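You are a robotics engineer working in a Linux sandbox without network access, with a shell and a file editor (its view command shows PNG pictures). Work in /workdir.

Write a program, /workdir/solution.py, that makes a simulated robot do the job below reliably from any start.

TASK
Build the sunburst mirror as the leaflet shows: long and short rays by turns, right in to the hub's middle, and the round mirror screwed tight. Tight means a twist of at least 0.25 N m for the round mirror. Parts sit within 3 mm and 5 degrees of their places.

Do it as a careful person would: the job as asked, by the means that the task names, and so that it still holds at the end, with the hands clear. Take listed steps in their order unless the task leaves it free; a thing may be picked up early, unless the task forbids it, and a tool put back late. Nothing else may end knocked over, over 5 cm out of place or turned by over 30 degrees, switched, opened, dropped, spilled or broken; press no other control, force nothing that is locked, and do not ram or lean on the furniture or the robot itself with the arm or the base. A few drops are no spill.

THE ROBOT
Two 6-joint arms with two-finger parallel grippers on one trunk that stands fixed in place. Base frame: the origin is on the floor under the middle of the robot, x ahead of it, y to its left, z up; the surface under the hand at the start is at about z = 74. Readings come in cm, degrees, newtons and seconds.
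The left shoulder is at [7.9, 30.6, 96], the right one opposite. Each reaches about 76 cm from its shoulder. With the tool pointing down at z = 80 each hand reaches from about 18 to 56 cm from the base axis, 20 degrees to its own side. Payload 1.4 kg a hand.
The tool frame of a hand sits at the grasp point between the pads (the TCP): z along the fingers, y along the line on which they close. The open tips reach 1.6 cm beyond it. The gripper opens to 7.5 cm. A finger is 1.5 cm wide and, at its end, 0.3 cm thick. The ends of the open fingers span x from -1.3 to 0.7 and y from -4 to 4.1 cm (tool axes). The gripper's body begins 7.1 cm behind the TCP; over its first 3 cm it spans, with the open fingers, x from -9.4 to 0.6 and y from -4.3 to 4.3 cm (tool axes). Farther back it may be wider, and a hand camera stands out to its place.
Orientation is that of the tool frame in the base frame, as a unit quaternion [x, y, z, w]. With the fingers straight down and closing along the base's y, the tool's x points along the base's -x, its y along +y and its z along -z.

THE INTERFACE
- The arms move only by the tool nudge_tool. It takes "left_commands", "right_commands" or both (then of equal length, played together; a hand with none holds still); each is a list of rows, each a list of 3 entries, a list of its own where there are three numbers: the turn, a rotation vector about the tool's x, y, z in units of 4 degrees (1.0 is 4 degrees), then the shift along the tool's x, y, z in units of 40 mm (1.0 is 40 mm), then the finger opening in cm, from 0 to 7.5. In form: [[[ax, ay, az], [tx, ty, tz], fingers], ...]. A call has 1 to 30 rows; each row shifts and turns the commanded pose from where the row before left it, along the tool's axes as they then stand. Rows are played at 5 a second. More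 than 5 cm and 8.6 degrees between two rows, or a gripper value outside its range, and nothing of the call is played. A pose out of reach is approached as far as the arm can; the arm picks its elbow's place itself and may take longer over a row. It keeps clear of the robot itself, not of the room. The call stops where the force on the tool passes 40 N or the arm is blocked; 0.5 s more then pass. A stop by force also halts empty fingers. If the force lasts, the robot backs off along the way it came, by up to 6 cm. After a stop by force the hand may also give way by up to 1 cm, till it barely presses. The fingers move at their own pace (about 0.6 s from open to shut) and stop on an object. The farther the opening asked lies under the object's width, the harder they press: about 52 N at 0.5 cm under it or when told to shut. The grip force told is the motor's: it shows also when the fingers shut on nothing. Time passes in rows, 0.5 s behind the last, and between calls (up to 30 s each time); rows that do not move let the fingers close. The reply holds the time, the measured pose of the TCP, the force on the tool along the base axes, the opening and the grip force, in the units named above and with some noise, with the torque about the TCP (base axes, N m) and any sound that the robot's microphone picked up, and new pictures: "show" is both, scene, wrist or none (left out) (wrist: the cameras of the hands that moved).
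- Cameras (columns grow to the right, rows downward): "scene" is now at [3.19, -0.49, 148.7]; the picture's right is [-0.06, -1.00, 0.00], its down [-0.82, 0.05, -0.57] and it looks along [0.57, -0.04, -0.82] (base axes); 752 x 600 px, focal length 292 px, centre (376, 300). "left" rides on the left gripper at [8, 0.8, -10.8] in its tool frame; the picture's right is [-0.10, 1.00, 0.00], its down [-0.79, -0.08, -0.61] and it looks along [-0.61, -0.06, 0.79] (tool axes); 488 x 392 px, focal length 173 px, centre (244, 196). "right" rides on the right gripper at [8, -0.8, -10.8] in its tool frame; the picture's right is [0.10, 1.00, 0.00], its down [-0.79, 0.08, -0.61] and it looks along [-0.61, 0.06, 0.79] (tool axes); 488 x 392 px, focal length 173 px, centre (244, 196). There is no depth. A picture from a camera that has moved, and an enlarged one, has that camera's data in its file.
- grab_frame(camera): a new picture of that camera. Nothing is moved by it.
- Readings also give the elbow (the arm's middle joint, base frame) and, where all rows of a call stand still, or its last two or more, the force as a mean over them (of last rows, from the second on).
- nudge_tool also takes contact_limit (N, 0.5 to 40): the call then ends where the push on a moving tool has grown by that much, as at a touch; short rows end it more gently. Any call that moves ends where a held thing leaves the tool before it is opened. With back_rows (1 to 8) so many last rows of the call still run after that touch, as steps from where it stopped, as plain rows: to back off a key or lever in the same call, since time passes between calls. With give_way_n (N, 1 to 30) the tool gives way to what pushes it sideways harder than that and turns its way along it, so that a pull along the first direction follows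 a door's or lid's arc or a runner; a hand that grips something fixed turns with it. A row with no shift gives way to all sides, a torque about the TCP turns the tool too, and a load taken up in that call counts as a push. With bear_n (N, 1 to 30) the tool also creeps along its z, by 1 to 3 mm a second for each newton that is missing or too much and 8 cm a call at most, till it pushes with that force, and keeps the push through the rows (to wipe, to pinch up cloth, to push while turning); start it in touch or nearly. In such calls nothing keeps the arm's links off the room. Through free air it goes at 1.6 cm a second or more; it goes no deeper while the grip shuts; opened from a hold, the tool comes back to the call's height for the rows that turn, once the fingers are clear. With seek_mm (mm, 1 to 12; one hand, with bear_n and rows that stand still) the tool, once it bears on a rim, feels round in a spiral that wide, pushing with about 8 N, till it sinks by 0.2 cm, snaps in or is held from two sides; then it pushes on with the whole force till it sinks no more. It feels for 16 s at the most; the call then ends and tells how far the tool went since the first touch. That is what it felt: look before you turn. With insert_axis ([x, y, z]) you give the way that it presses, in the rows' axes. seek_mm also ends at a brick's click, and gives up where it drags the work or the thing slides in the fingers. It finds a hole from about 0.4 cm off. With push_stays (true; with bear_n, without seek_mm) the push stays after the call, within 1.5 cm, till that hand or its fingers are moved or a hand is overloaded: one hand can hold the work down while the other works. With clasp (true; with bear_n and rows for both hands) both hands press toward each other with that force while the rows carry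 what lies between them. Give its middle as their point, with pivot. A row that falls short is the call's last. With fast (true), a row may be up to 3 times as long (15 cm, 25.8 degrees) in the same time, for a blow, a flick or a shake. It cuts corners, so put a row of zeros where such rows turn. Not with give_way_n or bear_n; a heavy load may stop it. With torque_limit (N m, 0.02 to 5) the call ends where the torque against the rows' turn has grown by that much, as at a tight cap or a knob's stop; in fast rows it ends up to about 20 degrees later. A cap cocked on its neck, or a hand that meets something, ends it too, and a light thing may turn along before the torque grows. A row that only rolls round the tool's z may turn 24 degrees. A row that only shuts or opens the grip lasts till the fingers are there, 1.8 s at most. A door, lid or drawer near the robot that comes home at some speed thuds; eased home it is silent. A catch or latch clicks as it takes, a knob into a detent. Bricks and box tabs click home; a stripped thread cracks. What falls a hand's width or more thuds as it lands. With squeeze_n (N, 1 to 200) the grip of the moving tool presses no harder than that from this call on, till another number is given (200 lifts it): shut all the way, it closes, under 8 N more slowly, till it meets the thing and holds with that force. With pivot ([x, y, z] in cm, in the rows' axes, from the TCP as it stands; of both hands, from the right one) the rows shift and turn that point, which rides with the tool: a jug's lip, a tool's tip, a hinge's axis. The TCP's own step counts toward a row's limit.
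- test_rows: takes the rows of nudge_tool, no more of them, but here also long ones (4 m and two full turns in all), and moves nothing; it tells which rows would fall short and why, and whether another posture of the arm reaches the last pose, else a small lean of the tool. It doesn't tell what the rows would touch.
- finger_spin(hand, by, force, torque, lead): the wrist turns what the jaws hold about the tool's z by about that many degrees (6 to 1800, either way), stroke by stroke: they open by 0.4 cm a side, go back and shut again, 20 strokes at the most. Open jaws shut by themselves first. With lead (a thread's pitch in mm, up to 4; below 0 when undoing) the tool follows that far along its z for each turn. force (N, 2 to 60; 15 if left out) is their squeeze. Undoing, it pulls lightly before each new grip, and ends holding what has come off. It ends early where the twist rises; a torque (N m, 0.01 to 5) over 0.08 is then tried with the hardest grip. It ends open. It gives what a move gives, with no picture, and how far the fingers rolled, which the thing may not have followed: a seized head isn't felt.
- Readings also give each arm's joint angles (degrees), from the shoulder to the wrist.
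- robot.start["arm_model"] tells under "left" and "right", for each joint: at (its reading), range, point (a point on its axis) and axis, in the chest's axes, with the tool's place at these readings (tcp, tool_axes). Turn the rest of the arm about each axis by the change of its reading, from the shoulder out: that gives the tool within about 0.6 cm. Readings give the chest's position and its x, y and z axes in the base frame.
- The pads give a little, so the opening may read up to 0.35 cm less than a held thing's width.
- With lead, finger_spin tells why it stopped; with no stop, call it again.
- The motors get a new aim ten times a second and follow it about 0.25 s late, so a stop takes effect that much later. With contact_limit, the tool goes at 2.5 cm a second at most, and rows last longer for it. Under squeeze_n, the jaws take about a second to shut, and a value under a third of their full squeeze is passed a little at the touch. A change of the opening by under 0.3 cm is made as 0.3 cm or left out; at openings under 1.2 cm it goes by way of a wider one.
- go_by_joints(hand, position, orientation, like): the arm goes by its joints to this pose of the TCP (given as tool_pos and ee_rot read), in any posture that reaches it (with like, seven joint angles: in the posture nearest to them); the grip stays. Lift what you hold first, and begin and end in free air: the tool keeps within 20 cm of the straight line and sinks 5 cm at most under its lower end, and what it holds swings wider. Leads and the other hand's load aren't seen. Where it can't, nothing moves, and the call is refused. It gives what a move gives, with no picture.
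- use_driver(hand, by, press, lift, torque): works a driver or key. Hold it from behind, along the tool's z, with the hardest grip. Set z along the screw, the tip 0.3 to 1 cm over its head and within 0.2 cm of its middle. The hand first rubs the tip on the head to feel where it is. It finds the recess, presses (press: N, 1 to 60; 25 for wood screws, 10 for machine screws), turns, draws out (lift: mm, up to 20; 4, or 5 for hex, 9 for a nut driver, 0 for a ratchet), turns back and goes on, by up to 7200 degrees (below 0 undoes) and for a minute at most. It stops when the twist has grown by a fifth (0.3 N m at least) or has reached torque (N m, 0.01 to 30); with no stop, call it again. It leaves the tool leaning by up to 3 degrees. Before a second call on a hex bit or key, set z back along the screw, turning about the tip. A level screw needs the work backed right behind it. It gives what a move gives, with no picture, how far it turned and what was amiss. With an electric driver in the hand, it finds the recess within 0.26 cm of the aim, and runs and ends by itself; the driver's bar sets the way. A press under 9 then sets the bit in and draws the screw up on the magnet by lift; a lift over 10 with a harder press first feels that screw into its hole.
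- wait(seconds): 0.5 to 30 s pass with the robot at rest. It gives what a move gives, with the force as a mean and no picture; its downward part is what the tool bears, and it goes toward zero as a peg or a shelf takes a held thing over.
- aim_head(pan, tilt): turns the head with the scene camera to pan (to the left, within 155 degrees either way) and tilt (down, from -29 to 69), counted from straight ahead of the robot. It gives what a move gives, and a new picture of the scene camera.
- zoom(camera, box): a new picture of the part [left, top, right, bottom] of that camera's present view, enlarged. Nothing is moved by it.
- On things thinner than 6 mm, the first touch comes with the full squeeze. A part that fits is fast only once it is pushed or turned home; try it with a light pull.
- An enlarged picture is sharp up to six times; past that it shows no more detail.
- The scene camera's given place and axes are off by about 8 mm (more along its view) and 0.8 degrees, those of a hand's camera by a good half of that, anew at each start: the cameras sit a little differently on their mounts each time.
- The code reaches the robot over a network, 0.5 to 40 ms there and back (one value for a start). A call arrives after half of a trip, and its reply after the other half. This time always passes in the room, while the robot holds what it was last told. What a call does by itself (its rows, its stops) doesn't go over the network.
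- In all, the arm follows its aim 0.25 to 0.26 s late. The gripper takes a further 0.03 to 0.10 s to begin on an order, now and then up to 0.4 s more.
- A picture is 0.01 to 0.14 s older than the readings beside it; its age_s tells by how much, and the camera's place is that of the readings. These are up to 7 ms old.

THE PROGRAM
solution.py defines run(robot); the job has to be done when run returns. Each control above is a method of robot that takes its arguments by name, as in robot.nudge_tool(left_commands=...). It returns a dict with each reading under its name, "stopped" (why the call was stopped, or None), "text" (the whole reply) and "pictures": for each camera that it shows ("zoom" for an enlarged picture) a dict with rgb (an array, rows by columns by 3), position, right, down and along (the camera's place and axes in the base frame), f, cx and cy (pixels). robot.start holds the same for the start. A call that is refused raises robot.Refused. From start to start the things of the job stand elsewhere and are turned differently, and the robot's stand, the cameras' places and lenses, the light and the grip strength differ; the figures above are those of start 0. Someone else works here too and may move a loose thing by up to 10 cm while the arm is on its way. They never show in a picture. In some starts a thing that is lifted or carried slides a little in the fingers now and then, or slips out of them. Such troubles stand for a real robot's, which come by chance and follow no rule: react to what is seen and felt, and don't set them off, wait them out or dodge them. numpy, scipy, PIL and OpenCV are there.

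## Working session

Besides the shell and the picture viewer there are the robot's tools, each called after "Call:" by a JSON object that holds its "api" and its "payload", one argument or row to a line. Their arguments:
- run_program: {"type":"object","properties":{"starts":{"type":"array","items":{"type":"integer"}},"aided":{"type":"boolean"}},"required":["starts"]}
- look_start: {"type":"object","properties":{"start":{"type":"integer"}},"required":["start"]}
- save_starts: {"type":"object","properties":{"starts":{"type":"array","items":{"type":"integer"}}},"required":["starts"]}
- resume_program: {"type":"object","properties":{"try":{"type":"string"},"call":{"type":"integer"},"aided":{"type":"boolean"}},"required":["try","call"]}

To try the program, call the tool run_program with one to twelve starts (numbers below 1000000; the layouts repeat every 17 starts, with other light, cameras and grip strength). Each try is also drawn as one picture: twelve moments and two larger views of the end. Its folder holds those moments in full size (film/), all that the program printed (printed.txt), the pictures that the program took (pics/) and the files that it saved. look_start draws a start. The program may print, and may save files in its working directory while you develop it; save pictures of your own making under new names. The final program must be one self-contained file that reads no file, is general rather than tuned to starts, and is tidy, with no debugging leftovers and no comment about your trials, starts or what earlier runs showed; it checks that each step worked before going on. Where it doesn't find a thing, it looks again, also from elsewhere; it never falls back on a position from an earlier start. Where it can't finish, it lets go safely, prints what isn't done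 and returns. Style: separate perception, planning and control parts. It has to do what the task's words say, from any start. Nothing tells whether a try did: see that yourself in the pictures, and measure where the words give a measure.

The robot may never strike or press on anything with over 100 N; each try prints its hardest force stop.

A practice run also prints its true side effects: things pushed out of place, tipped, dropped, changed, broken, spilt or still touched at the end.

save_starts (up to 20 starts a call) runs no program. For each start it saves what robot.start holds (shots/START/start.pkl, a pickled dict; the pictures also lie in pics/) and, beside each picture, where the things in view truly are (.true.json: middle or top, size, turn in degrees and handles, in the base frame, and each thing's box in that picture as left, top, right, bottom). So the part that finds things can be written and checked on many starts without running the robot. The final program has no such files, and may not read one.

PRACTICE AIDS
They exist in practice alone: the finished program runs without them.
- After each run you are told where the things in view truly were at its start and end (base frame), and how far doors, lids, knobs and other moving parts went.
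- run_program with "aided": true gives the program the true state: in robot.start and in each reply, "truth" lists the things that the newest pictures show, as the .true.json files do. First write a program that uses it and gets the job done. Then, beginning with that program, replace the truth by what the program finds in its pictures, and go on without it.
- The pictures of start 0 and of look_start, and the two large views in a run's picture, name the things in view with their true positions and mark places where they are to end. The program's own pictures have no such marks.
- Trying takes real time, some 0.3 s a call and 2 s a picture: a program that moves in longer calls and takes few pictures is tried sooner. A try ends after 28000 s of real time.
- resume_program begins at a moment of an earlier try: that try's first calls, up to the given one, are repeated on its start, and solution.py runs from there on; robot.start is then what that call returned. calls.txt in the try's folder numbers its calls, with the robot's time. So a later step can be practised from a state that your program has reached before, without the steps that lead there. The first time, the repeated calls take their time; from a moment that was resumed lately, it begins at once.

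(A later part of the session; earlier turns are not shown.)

Call:
{"api": "run_program", "payload": {
  "starts": [48,64,57,55,45,58],
  "aided": true
}}

```text
start 48: the program ran to its end; ended at 1321 s after 819 calls; force stops 0; side effects: none; picture: runs/044_start48/film.png
truly, at the start (base frame, cm): slotted hub middle [51.2, 13.1, 75.6], turned 35.0 degrees; long ray middle [32.9, 42.3, 76.0], turned -83.0 degrees; short ray middle [33.7, -0.9, 75.0], turned -160.0 degrees; long ray middle [37.7, 40.5, 76.0], turned 89.0 degrees; short ray middle [35.7, -12.2, 76.0], turned -91.0 degrees; long ray middle [42.1, 40.4, 76.0], turned 89.0 degrees; short ray middle [40.0, -12.3, 76.0], turned -91.0 degrees; long ray middle [46.4, 40.4, 76.0], turned 89.0 degrees; short ray middle [44.4, -12.3, 76.0], turned -91.0 degrees; long ray middle [50.8, 40.3, 76.0], turned 89.0 degrees; short ray middle [48.7, -12.4, 76.0], turned -91.0 degrees; long ray middle [55.1, 40.2, 76.0], turned 89.0 degrees; short ray middle [53.1, -12.4, 76.0], turned -91.0 degrees; long ray middle [59.5, 40.2, 76.0], turned 89.0 degrees; short ray middle [68.8, -14.0, 75.0], turned -79.0 degrees; pearl rimmed plate middle [41.6, -25.3, 75.5], turned -7.0 degrees
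truly, at the end (base frame, cm): slotted hub middle [40.2, 10.6, 75.7], turned 30.0 degrees; long ray middle [30.9, 14.0, 75.2], turned 161.0 degrees; short ray middle [34.6, 16.6, 75.2], turned 134.0 degrees; long ray middle [31.7, 5.6, 75.2], turned -149.0 degrees; short ray middle [41.4, 18.9, 75.2], turned 83.0 degrees; long ray middle [45.7, 19.1, 75.2], turned 58.0 degrees; short ray middle [47.4, 14.9, 75.2], turned 32.0 degrees; long ray middle [47.1, 3.5, 75.2], turned -45.0 degrees; short ray middle [47.9, 7.7, 75.2], turned -20.0 degrees; long ray middle [38.9, 0.8, 75.2], turned -96.0 degrees; short ray middle [35.7, 3.8, 75.2], turned -122.0 degrees; long ray middle [50.1, 11.6, 75.2], turned 6.0 degrees; short ray middle [42.7, 2.9, 75.2], turned -71.0 degrees; long ray middle [37.1, 20.1, 75.2], turned 109.0 degrees; short ray middle [32.1, 9.9, 75.2], turned -174.0 degrees; pearl rimmed plate middle [40.2, 10.6, 76.5], turned -33.0 degrees
Done: the sunburst mirror is built and screwed tight.

start 64: the program ran to its end; ended at 1143 s after 747 calls; force stops 0; side effects: none; picture: runs/044_start64/film.png
truly, at the start (base frame, cm): slotted hub middle [47.8, 5.0, 75.6], turned -114.0 degrees; long ray middle [37.8, 33.2, 76.0], turned 89.0 degrees; short ray middle [33.8, -15.8, 75.0], turned -111.0 degrees; long ray middle [42.1, 33.1, 76.0], turned 89.0 degrees; short ray middle [42.7, -21.7, 76.0], turned -89.0 degrees; long ray middle [46.5, 33.0, 76.0], turned 89.0 degrees; short ray middle [47.0, -21.6, 76.0], turned -89.0 degrees; long ray middle [50.8, 33.0, 76.0], turned 89.0 degrees; short ray middle [51.4, -21.6, 76.0], turned -89.0 degrees; long ray middle [55.2, 32.9, 76.0], turned 89.0 degrees; short ray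 middle [55.7, -21.5, 76.0], turned -89.0 degrees; long ray middle [59.5, 32.8, 76.0], turned 89.0 degrees; short ray middle [60.2, -31.9, 75.8], turned 135.0 degrees; long ray middle [63.9, 32.8, 76.0], turned 89.0 degrees; short ray middle [64.4, -21.4, 76.0], turned -89.0 degrees; pearl rimmed plate middle [45.3, -36.8, 75.5], turned -151.0 degrees
truly, at the end (base frame, cm): slotted hub middle [45.3, 1.9, 75.7], turned -116.0 degrees; long ray middle [45.4, -8.0, 75.2], turned -88.0 degrees; short ray middle [51.7, 7.1, 75.2], turned 40.0 degrees; long ray middle [35.6, 4.0, 75.2], turned 169.0 degrees; short ray middle [37.3, 0.0, 75.2], turned -166.0 degrees; long ray middle [49.5, 10.9, 75.2], turned 65.0 degrees; short ray middle [48.9, -5.5, 75.2], turned -63.0 degrees; long ray middle [41.0, 10.8, 75.2], turned 116.0 degrees; short ray middle [45.2, 10.1, 75.2], turned 92.0 degrees; long ray middle [37.6, -4.4, 75.2], turned -140.0 degrees; short ray middle [38.8, 6.9, 75.2], turned 143.0 degrees; long ray middle [54.8, 4.2, 75.2], turned 15.0 degrees; short ray middle [41.8, -5.5, 75.2], turned -114.0 degrees; long ray middle [53.1, -4.2, 75.2], turned -37.0 degrees; short ray middle [53.2, 0.1, 75.2], turned -11.0 degrees; pearl rimmed plate middle [45.2, 2.0, 76.5], turned -71.0 degrees
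Done: the sunburst mirror is built and screwed tight.

start 57: the program ran to its end; ended at 1242 s after 783 calls; force stops 0; side effects: none; picture: runs/044_start57/film.png
truly, at the start (base frame, cm): slotted hub middle [47.0, 5.2, 75.6], turned 40.0 degrees; long ray middle [27.3, 35.4, 76.0], turned 90.0 degrees; short ray middle [27.3, -16.4, 76.0], turned -90.0 degrees; long ray middle [31.6, 35.4, 76.0], turned 90.0 degrees; short ray middle [31.6, -16.4, 76.0], turned -90.0 degrees; long ray middle [36.0, 35.4, 76.0], turned 90.0 degrees; short ray middle [36.0, -16.4, 76.0], turned -90.0 degrees; long ray middle [40.3, 35.4, 76.0], turned 90.0 degrees; short ray middle [40.3, -16.4, 76.0], turned -90.0 degrees; long ray middle [44.7, 35.4, 76.0], turned 90.0 degrees; short ray middle [46.3, -28.3, 75.8], turned 58.0 degrees; long ray middle [49.0, 35.4, 76.0], turned 90.0 degrees; short ray middle [49.0, -16.4, 76.0], turned -90.0 degrees; long ray middle [53.4, 35.4, 76.0], turned 90.0 degrees; short ray middle [71.0, -19.8, 75.0], turned -91.0 degrees; pearl rimmed plate middle [29.3, -31.0, 75.5], turned -180.0 degrees
truly, at the end (base frame, cm): slotted hub middle [37.5, 7.0, 75.7], turned 39.0 degrees; long ray middle [47.2, 9.4, 75.2], turned 15.0 degrees; short ray middle [45.5, 5.3, 75.2], turned -11.0 degrees; long ray middle [27.9, 9.1, 75.2], turned 169.0 degrees; short ray middle [43.8, 12.2, 75.2], turned 41.0 degrees; long ray middle [29.9, 0.7, 75.2], turned -140.0 degrees; short ray middle [34.1, -0.4, 75.2], turned -114.0 degrees; long ray middle [33.1, 15.9, 75.2], turned 117.0 degrees; short ray middle [29.6, 5.1, 75.2], turned -165.0 degrees; long ray middle [41.7, 16.1, 75.2], turned 66.0 degrees; short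 ray middle [31.1, 12.1, 75.2], turned 142.0 degrees; long ray middle [45.4, 1.0, 75.2], turned -36.0 degrees; short ray middle [41.2, -0.3, 75.2], turned -62.0 degrees; long ray middle [37.7, -2.9, 75.2], turned -88.0 degrees; short ray middle [37.4, 15.2, 75.2], turned 92.0 degrees; pearl rimmed plate middle [37.5, 6.9, 76.5], turned -102.0 degrees
Looking again: a short ray had to be drawn nearer.
Done: the sunburst mirror is built and screwed tight.

start 55: the program ran to its end; ended at 1214 s after 769 calls; force stops 0; side effects: none; picture: runs/044_start55/film.png
truly, at the start (base frame, cm): slotted hub middle [41.5, 10.7, 75.6], turned 77.0 degrees; long ray middle [22.3, 35.4, 76.0], turned 90.0 degrees; short ray middle [20.4, -17.0, 76.0], turned -90.0 degrees; long ray middle [26.6, 35.4, 76.0], turned 90.0 degrees; short ray middle [24.8, -17.0, 76.0], turned -90.0 degrees; long ray middle [31.0, 35.4, 76.0], turned 90.0 degrees; short ray middle [29.1, -16.9, 76.0], turned -90.0 degrees; long ray middle [35.3, 35.4, 76.0], turned 90.0 degrees; short ray middle [33.5, -16.9, 76.0], turned -90.0 degrees; long ray middle [39.7, 35.4, 76.0], turned 90.0 degrees; short ray middle [37.8, -16.9, 76.0], turned -90.0 degrees; long ray middle [44.0, 35.4, 76.0], turned 90.0 degrees; short ray middle [47.6, -21.4, 76.0], turned -83.0 degrees; long ray middle [58.1, 40.6, 74.9], turned -116.0 degrees; short ray middle [58.1, -22.4, 75.0], turned 151.0 degrees; pearl rimmed plate middle [23.8, -31.6, 75.5], turned -94.0 degrees
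truly, at the end (base frame, cm): slotted hub middle [36.4, 6.6, 75.7], turned 71.0 degrees; long ray middle [44.9, 1.5, 75.2], turned -30.0 degrees; short ray middle [40.9, -0.3, 75.2], turned -56.0 degrees; long ray middle [37.7, -3.3, 75.2], turned -81.0 degrees; short ray middle [29.4, 10.8, 75.2], turned 150.0 degrees; long ray middle [39.5, 16.0, 75.2], turned 73.0 degrees; short ray middle [44.6, 5.8, 75.2], turned -4.0 degrees; long ray middle [26.6, 7.5, 75.2], turned 176.0 degrees; short ray middle [42.1, 12.5, 75.2], turned 47.0 degrees; long ray middle [45.7, 10.0, 75.2], turned 21.0 degrees; short ray middle [28.7, 3.8, 75.2], turned -159.0 degrees; long ray middle [29.6, -0.5, 75.2], turned -133.0 degrees; short ray middle [35.3, 14.7, 75.2], turned 99.0 degrees; long ray middle [31.0, 14.8, 75.2], turned 124.0 degrees; short ray middle [33.8, -1.2, 75.2], turned -107.0 degrees; pearl rimmed plate middle [36.3, 6.6, 76.5], turned 10.0 degrees
Done: the sunburst mirror is built and screwed tight.

start 45: the program ran to its end; ended at 1164 s after 728 calls; force stops 0; side effects: none; picture: runs/044_start45/film.png
truly, at the start (base frame, cm): slotted hub middle [30.2, 5.9, 75.6], turned -41.0 degrees; long ray middle [22.2, 36.4, 76.0], turned 87.0 degrees; short ray middle [23.2, -16.3, 76.0], turned -91.0 degrees; long ray middle [26.6, 36.2, 76.0], turned 87.0 degrees; short ray middle [27.5, -16.3, 76.0], turned -91.0 degrees; long ray middle [30.9, 36.0, 76.0], turned 87.0 degrees; short ray middle [31.8, -16.4, 76.0], turned -91.0 degrees; long ray middle [35.3, 35.8, 76.0], turned 87.0 degrees; short ray middle [36.2, -16.5, 76.0], turned -91.0 degrees; long ray middle [39.6, 35.6, 76.0], turned 87.0 degrees; short ray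 middle [40.5, -16.6, 76.0], turned -91.0 degrees; long ray middle [44.0, 35.4, 76.0], turned 87.0 degrees; short ray middle [44.9, -16.7, 76.0], turned -91.0 degrees; long ray middle [48.3, 35.2, 76.0], turned 87.0 degrees; short ray middle [49.2, -16.8, 76.0], turned -91.0 degrees; pearl rimmed plate middle [30.0, -31.7, 75.5], turned -28.0 degrees
truly, at the end (base frame, cm): slotted hub middle [36.4, 6.3, 75.7], turned -44.0 degrees; long ray middle [37.2, 16.1, 75.2], turned 87.0 degrees; short ray middle [28.5, 8.7, 75.2], turned 164.0 degrees; long ray middle [40.0, -2.9, 75.2], turned -68.0 degrees; short ray middle [44.6, 7.4, 75.2], turned 9.0 degrees; long ray middle [26.7, 4.8, 75.2], turned -171.0 degrees; short ray middle [40.6, 13.4, 75.2], turned 61.0 degrees; long ray middle [31.5, -2.3, 75.2], turned -119.0 degrees; short ray middle [29.7, 1.7, 75.2], turned -145.0 degrees; long ray middle [45.9, 3.3, 75.2], turned -16.0 degrees; short ray middle [35.8, -1.9, 75.2], turned -94.0 degrees; long ray middle [44.6, 11.8, 75.2], turned 35.0 degrees; short ray middle [42.4, 0.7, 75.2], turned -42.0 degrees; long ray middle [29.2, 13.0, 75.2], turned 137.0 degrees; short ray middle [33.5, 13.9, 75.2], turned 112.0 degrees; pearl rimmed plate middle [36.4, 6.2, 76.5], turned 31.0 degrees
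Done: the sunburst mirror is built and screwed tight.

start 58: the program ran to its end; ended at 1254 s after 782 calls; force stops 0; side effects: none; picture: runs/044_start58/film.png
truly, at the start (base frame, cm): slotted hub middle [46.7, -1.4, 75.6], turned -41.0 degrees; long ray middle [28.8, 21.1, 76.0], turned 107.0 degrees; short ray middle [24.8, -28.4, 75.7], turned 113.0 degrees; long ray middle [32.9, 22.3, 76.0], turned 107.0 degrees; short ray middle [31.7, -27.1, 76.0], turned -95.0 degrees; long ray middle [37.1, 23.6, 76.0], turned 107.0 degrees; short ray middle [36.0, -31.4, 76.0], turned -90.0 degrees; long ray middle [41.3, 24.8, 76.0], turned 107.0 degrees; short ray middle [40.4, -31.4, 76.0], turned -90.0 degrees; long ray middle [45.4, 26.1, 76.0], turned 107.0 degrees; short ray middle [44.7, -31.4, 76.0], turned -90.0 degrees; long ray middle [49.6, 27.4, 76.0], turned 107.0 degrees; short ray middle [49.1, -31.4, 76.0], turned -90.0 degrees; long ray middle [53.7, 28.6, 76.0], turned 107.0 degrees; short ray middle [67.7, -33.7, 75.0], turned 100.0 degrees; pearl rimmed plate middle [44.9, -46.7, 75.5], turned 143.0 degrees
truly, at the end (base frame, cm): slotted hub middle [36.9, -2.8, 75.7], turned -44.0 degrees; long ray middle [40.5, -12.1, 75.2], turned -68.0 degrees; short ray middle [29.1, -0.4, 75.2], turned 163.0 degrees; long ray middle [46.4, -5.8, 75.2], turned -16.0 degrees; short ray middle [30.1, -7.4, 75.2], turned -145.0 degrees; long ray middle [37.7, 7.1, 75.2], turned 86.0 degrees; short ray middle [45.0, -1.7, 75.2], turned 9.0 degrees; long ray middle [27.2, -4.3, 75.2], turned -171.0 degrees; short ray middle [41.1, 4.3, 75.2], turned 61.0 degrees; long ray middle [29.8, 4.0, 75.2], turned 137.0 degrees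; short ray middle [36.2, -11.0, 75.2], turned -94.0 degrees; long ray middle [45.2, 2.8, 75.2], turned 35.0 degrees; short ray middle [34.0, 4.8, 75.2], turned 112.0 degrees; long ray middle [32.0, -11.4, 75.2], turned -119.0 degrees; short ray middle [42.9, -8.5, 75.2], turned -42.0 degrees; pearl rimmed plate middle [37.0, -2.9, 76.5], turned -151.0 degrees
Done: the sunburst mirror is built and screwed tight.
```

```bash
cd /workdir; ls runs/044_start48 | grep -v '^v[0-9]' | grep -v '^cp_' | head -30; cd dev; sed -n 1,40p t70.py
```

```text
calls.txt
film
film.png
log.pkl
notes.txt
pics
printed.txt
solution.py
import glob,re,collections,numpy as np
H=collections.Counter(); bad=[]
for f in sorted(glob.glob('/workdir/runs/03[789]_*/notes.txt')+glob.glob('/workdir/runs/04[0-9]_*/notes.txt')):
    cur=None
    for l in open(f):
        if ' SLOT ' in l:
            cur=dict(f=f.split('/')[-2],l=l.strip(),off=[],style=None,end=None)
        elif cur is not None:
            if cur['style'] is None and "('" in l: cur['style']=re.search(r"\('.*\)",l).group(0)
            if '      off ' in l: cur['off'].append([float(x) for x in re.search(r'off \[(.*?)\]',l).group(1).split()])
            if '      end ' in l or 'TROUBLE' in l:
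                cur['end']=l.split('] ',1)[1].strip()[:60]; H['True' in (cur['style'] or ''),len(cur['off'])]+=1
                if len(cur['off'])>5 or 'TROUBLE' in l: bad.append(cur)
                cur=None
print(sorted(H.items()))
for c in bad: print(c['f'],c['l'][:45],c['style'],c['end'],' '.join('%.1f/%.2f/%.2f'%tuple(o[:3]) for o in c['off'][1:7]))
```

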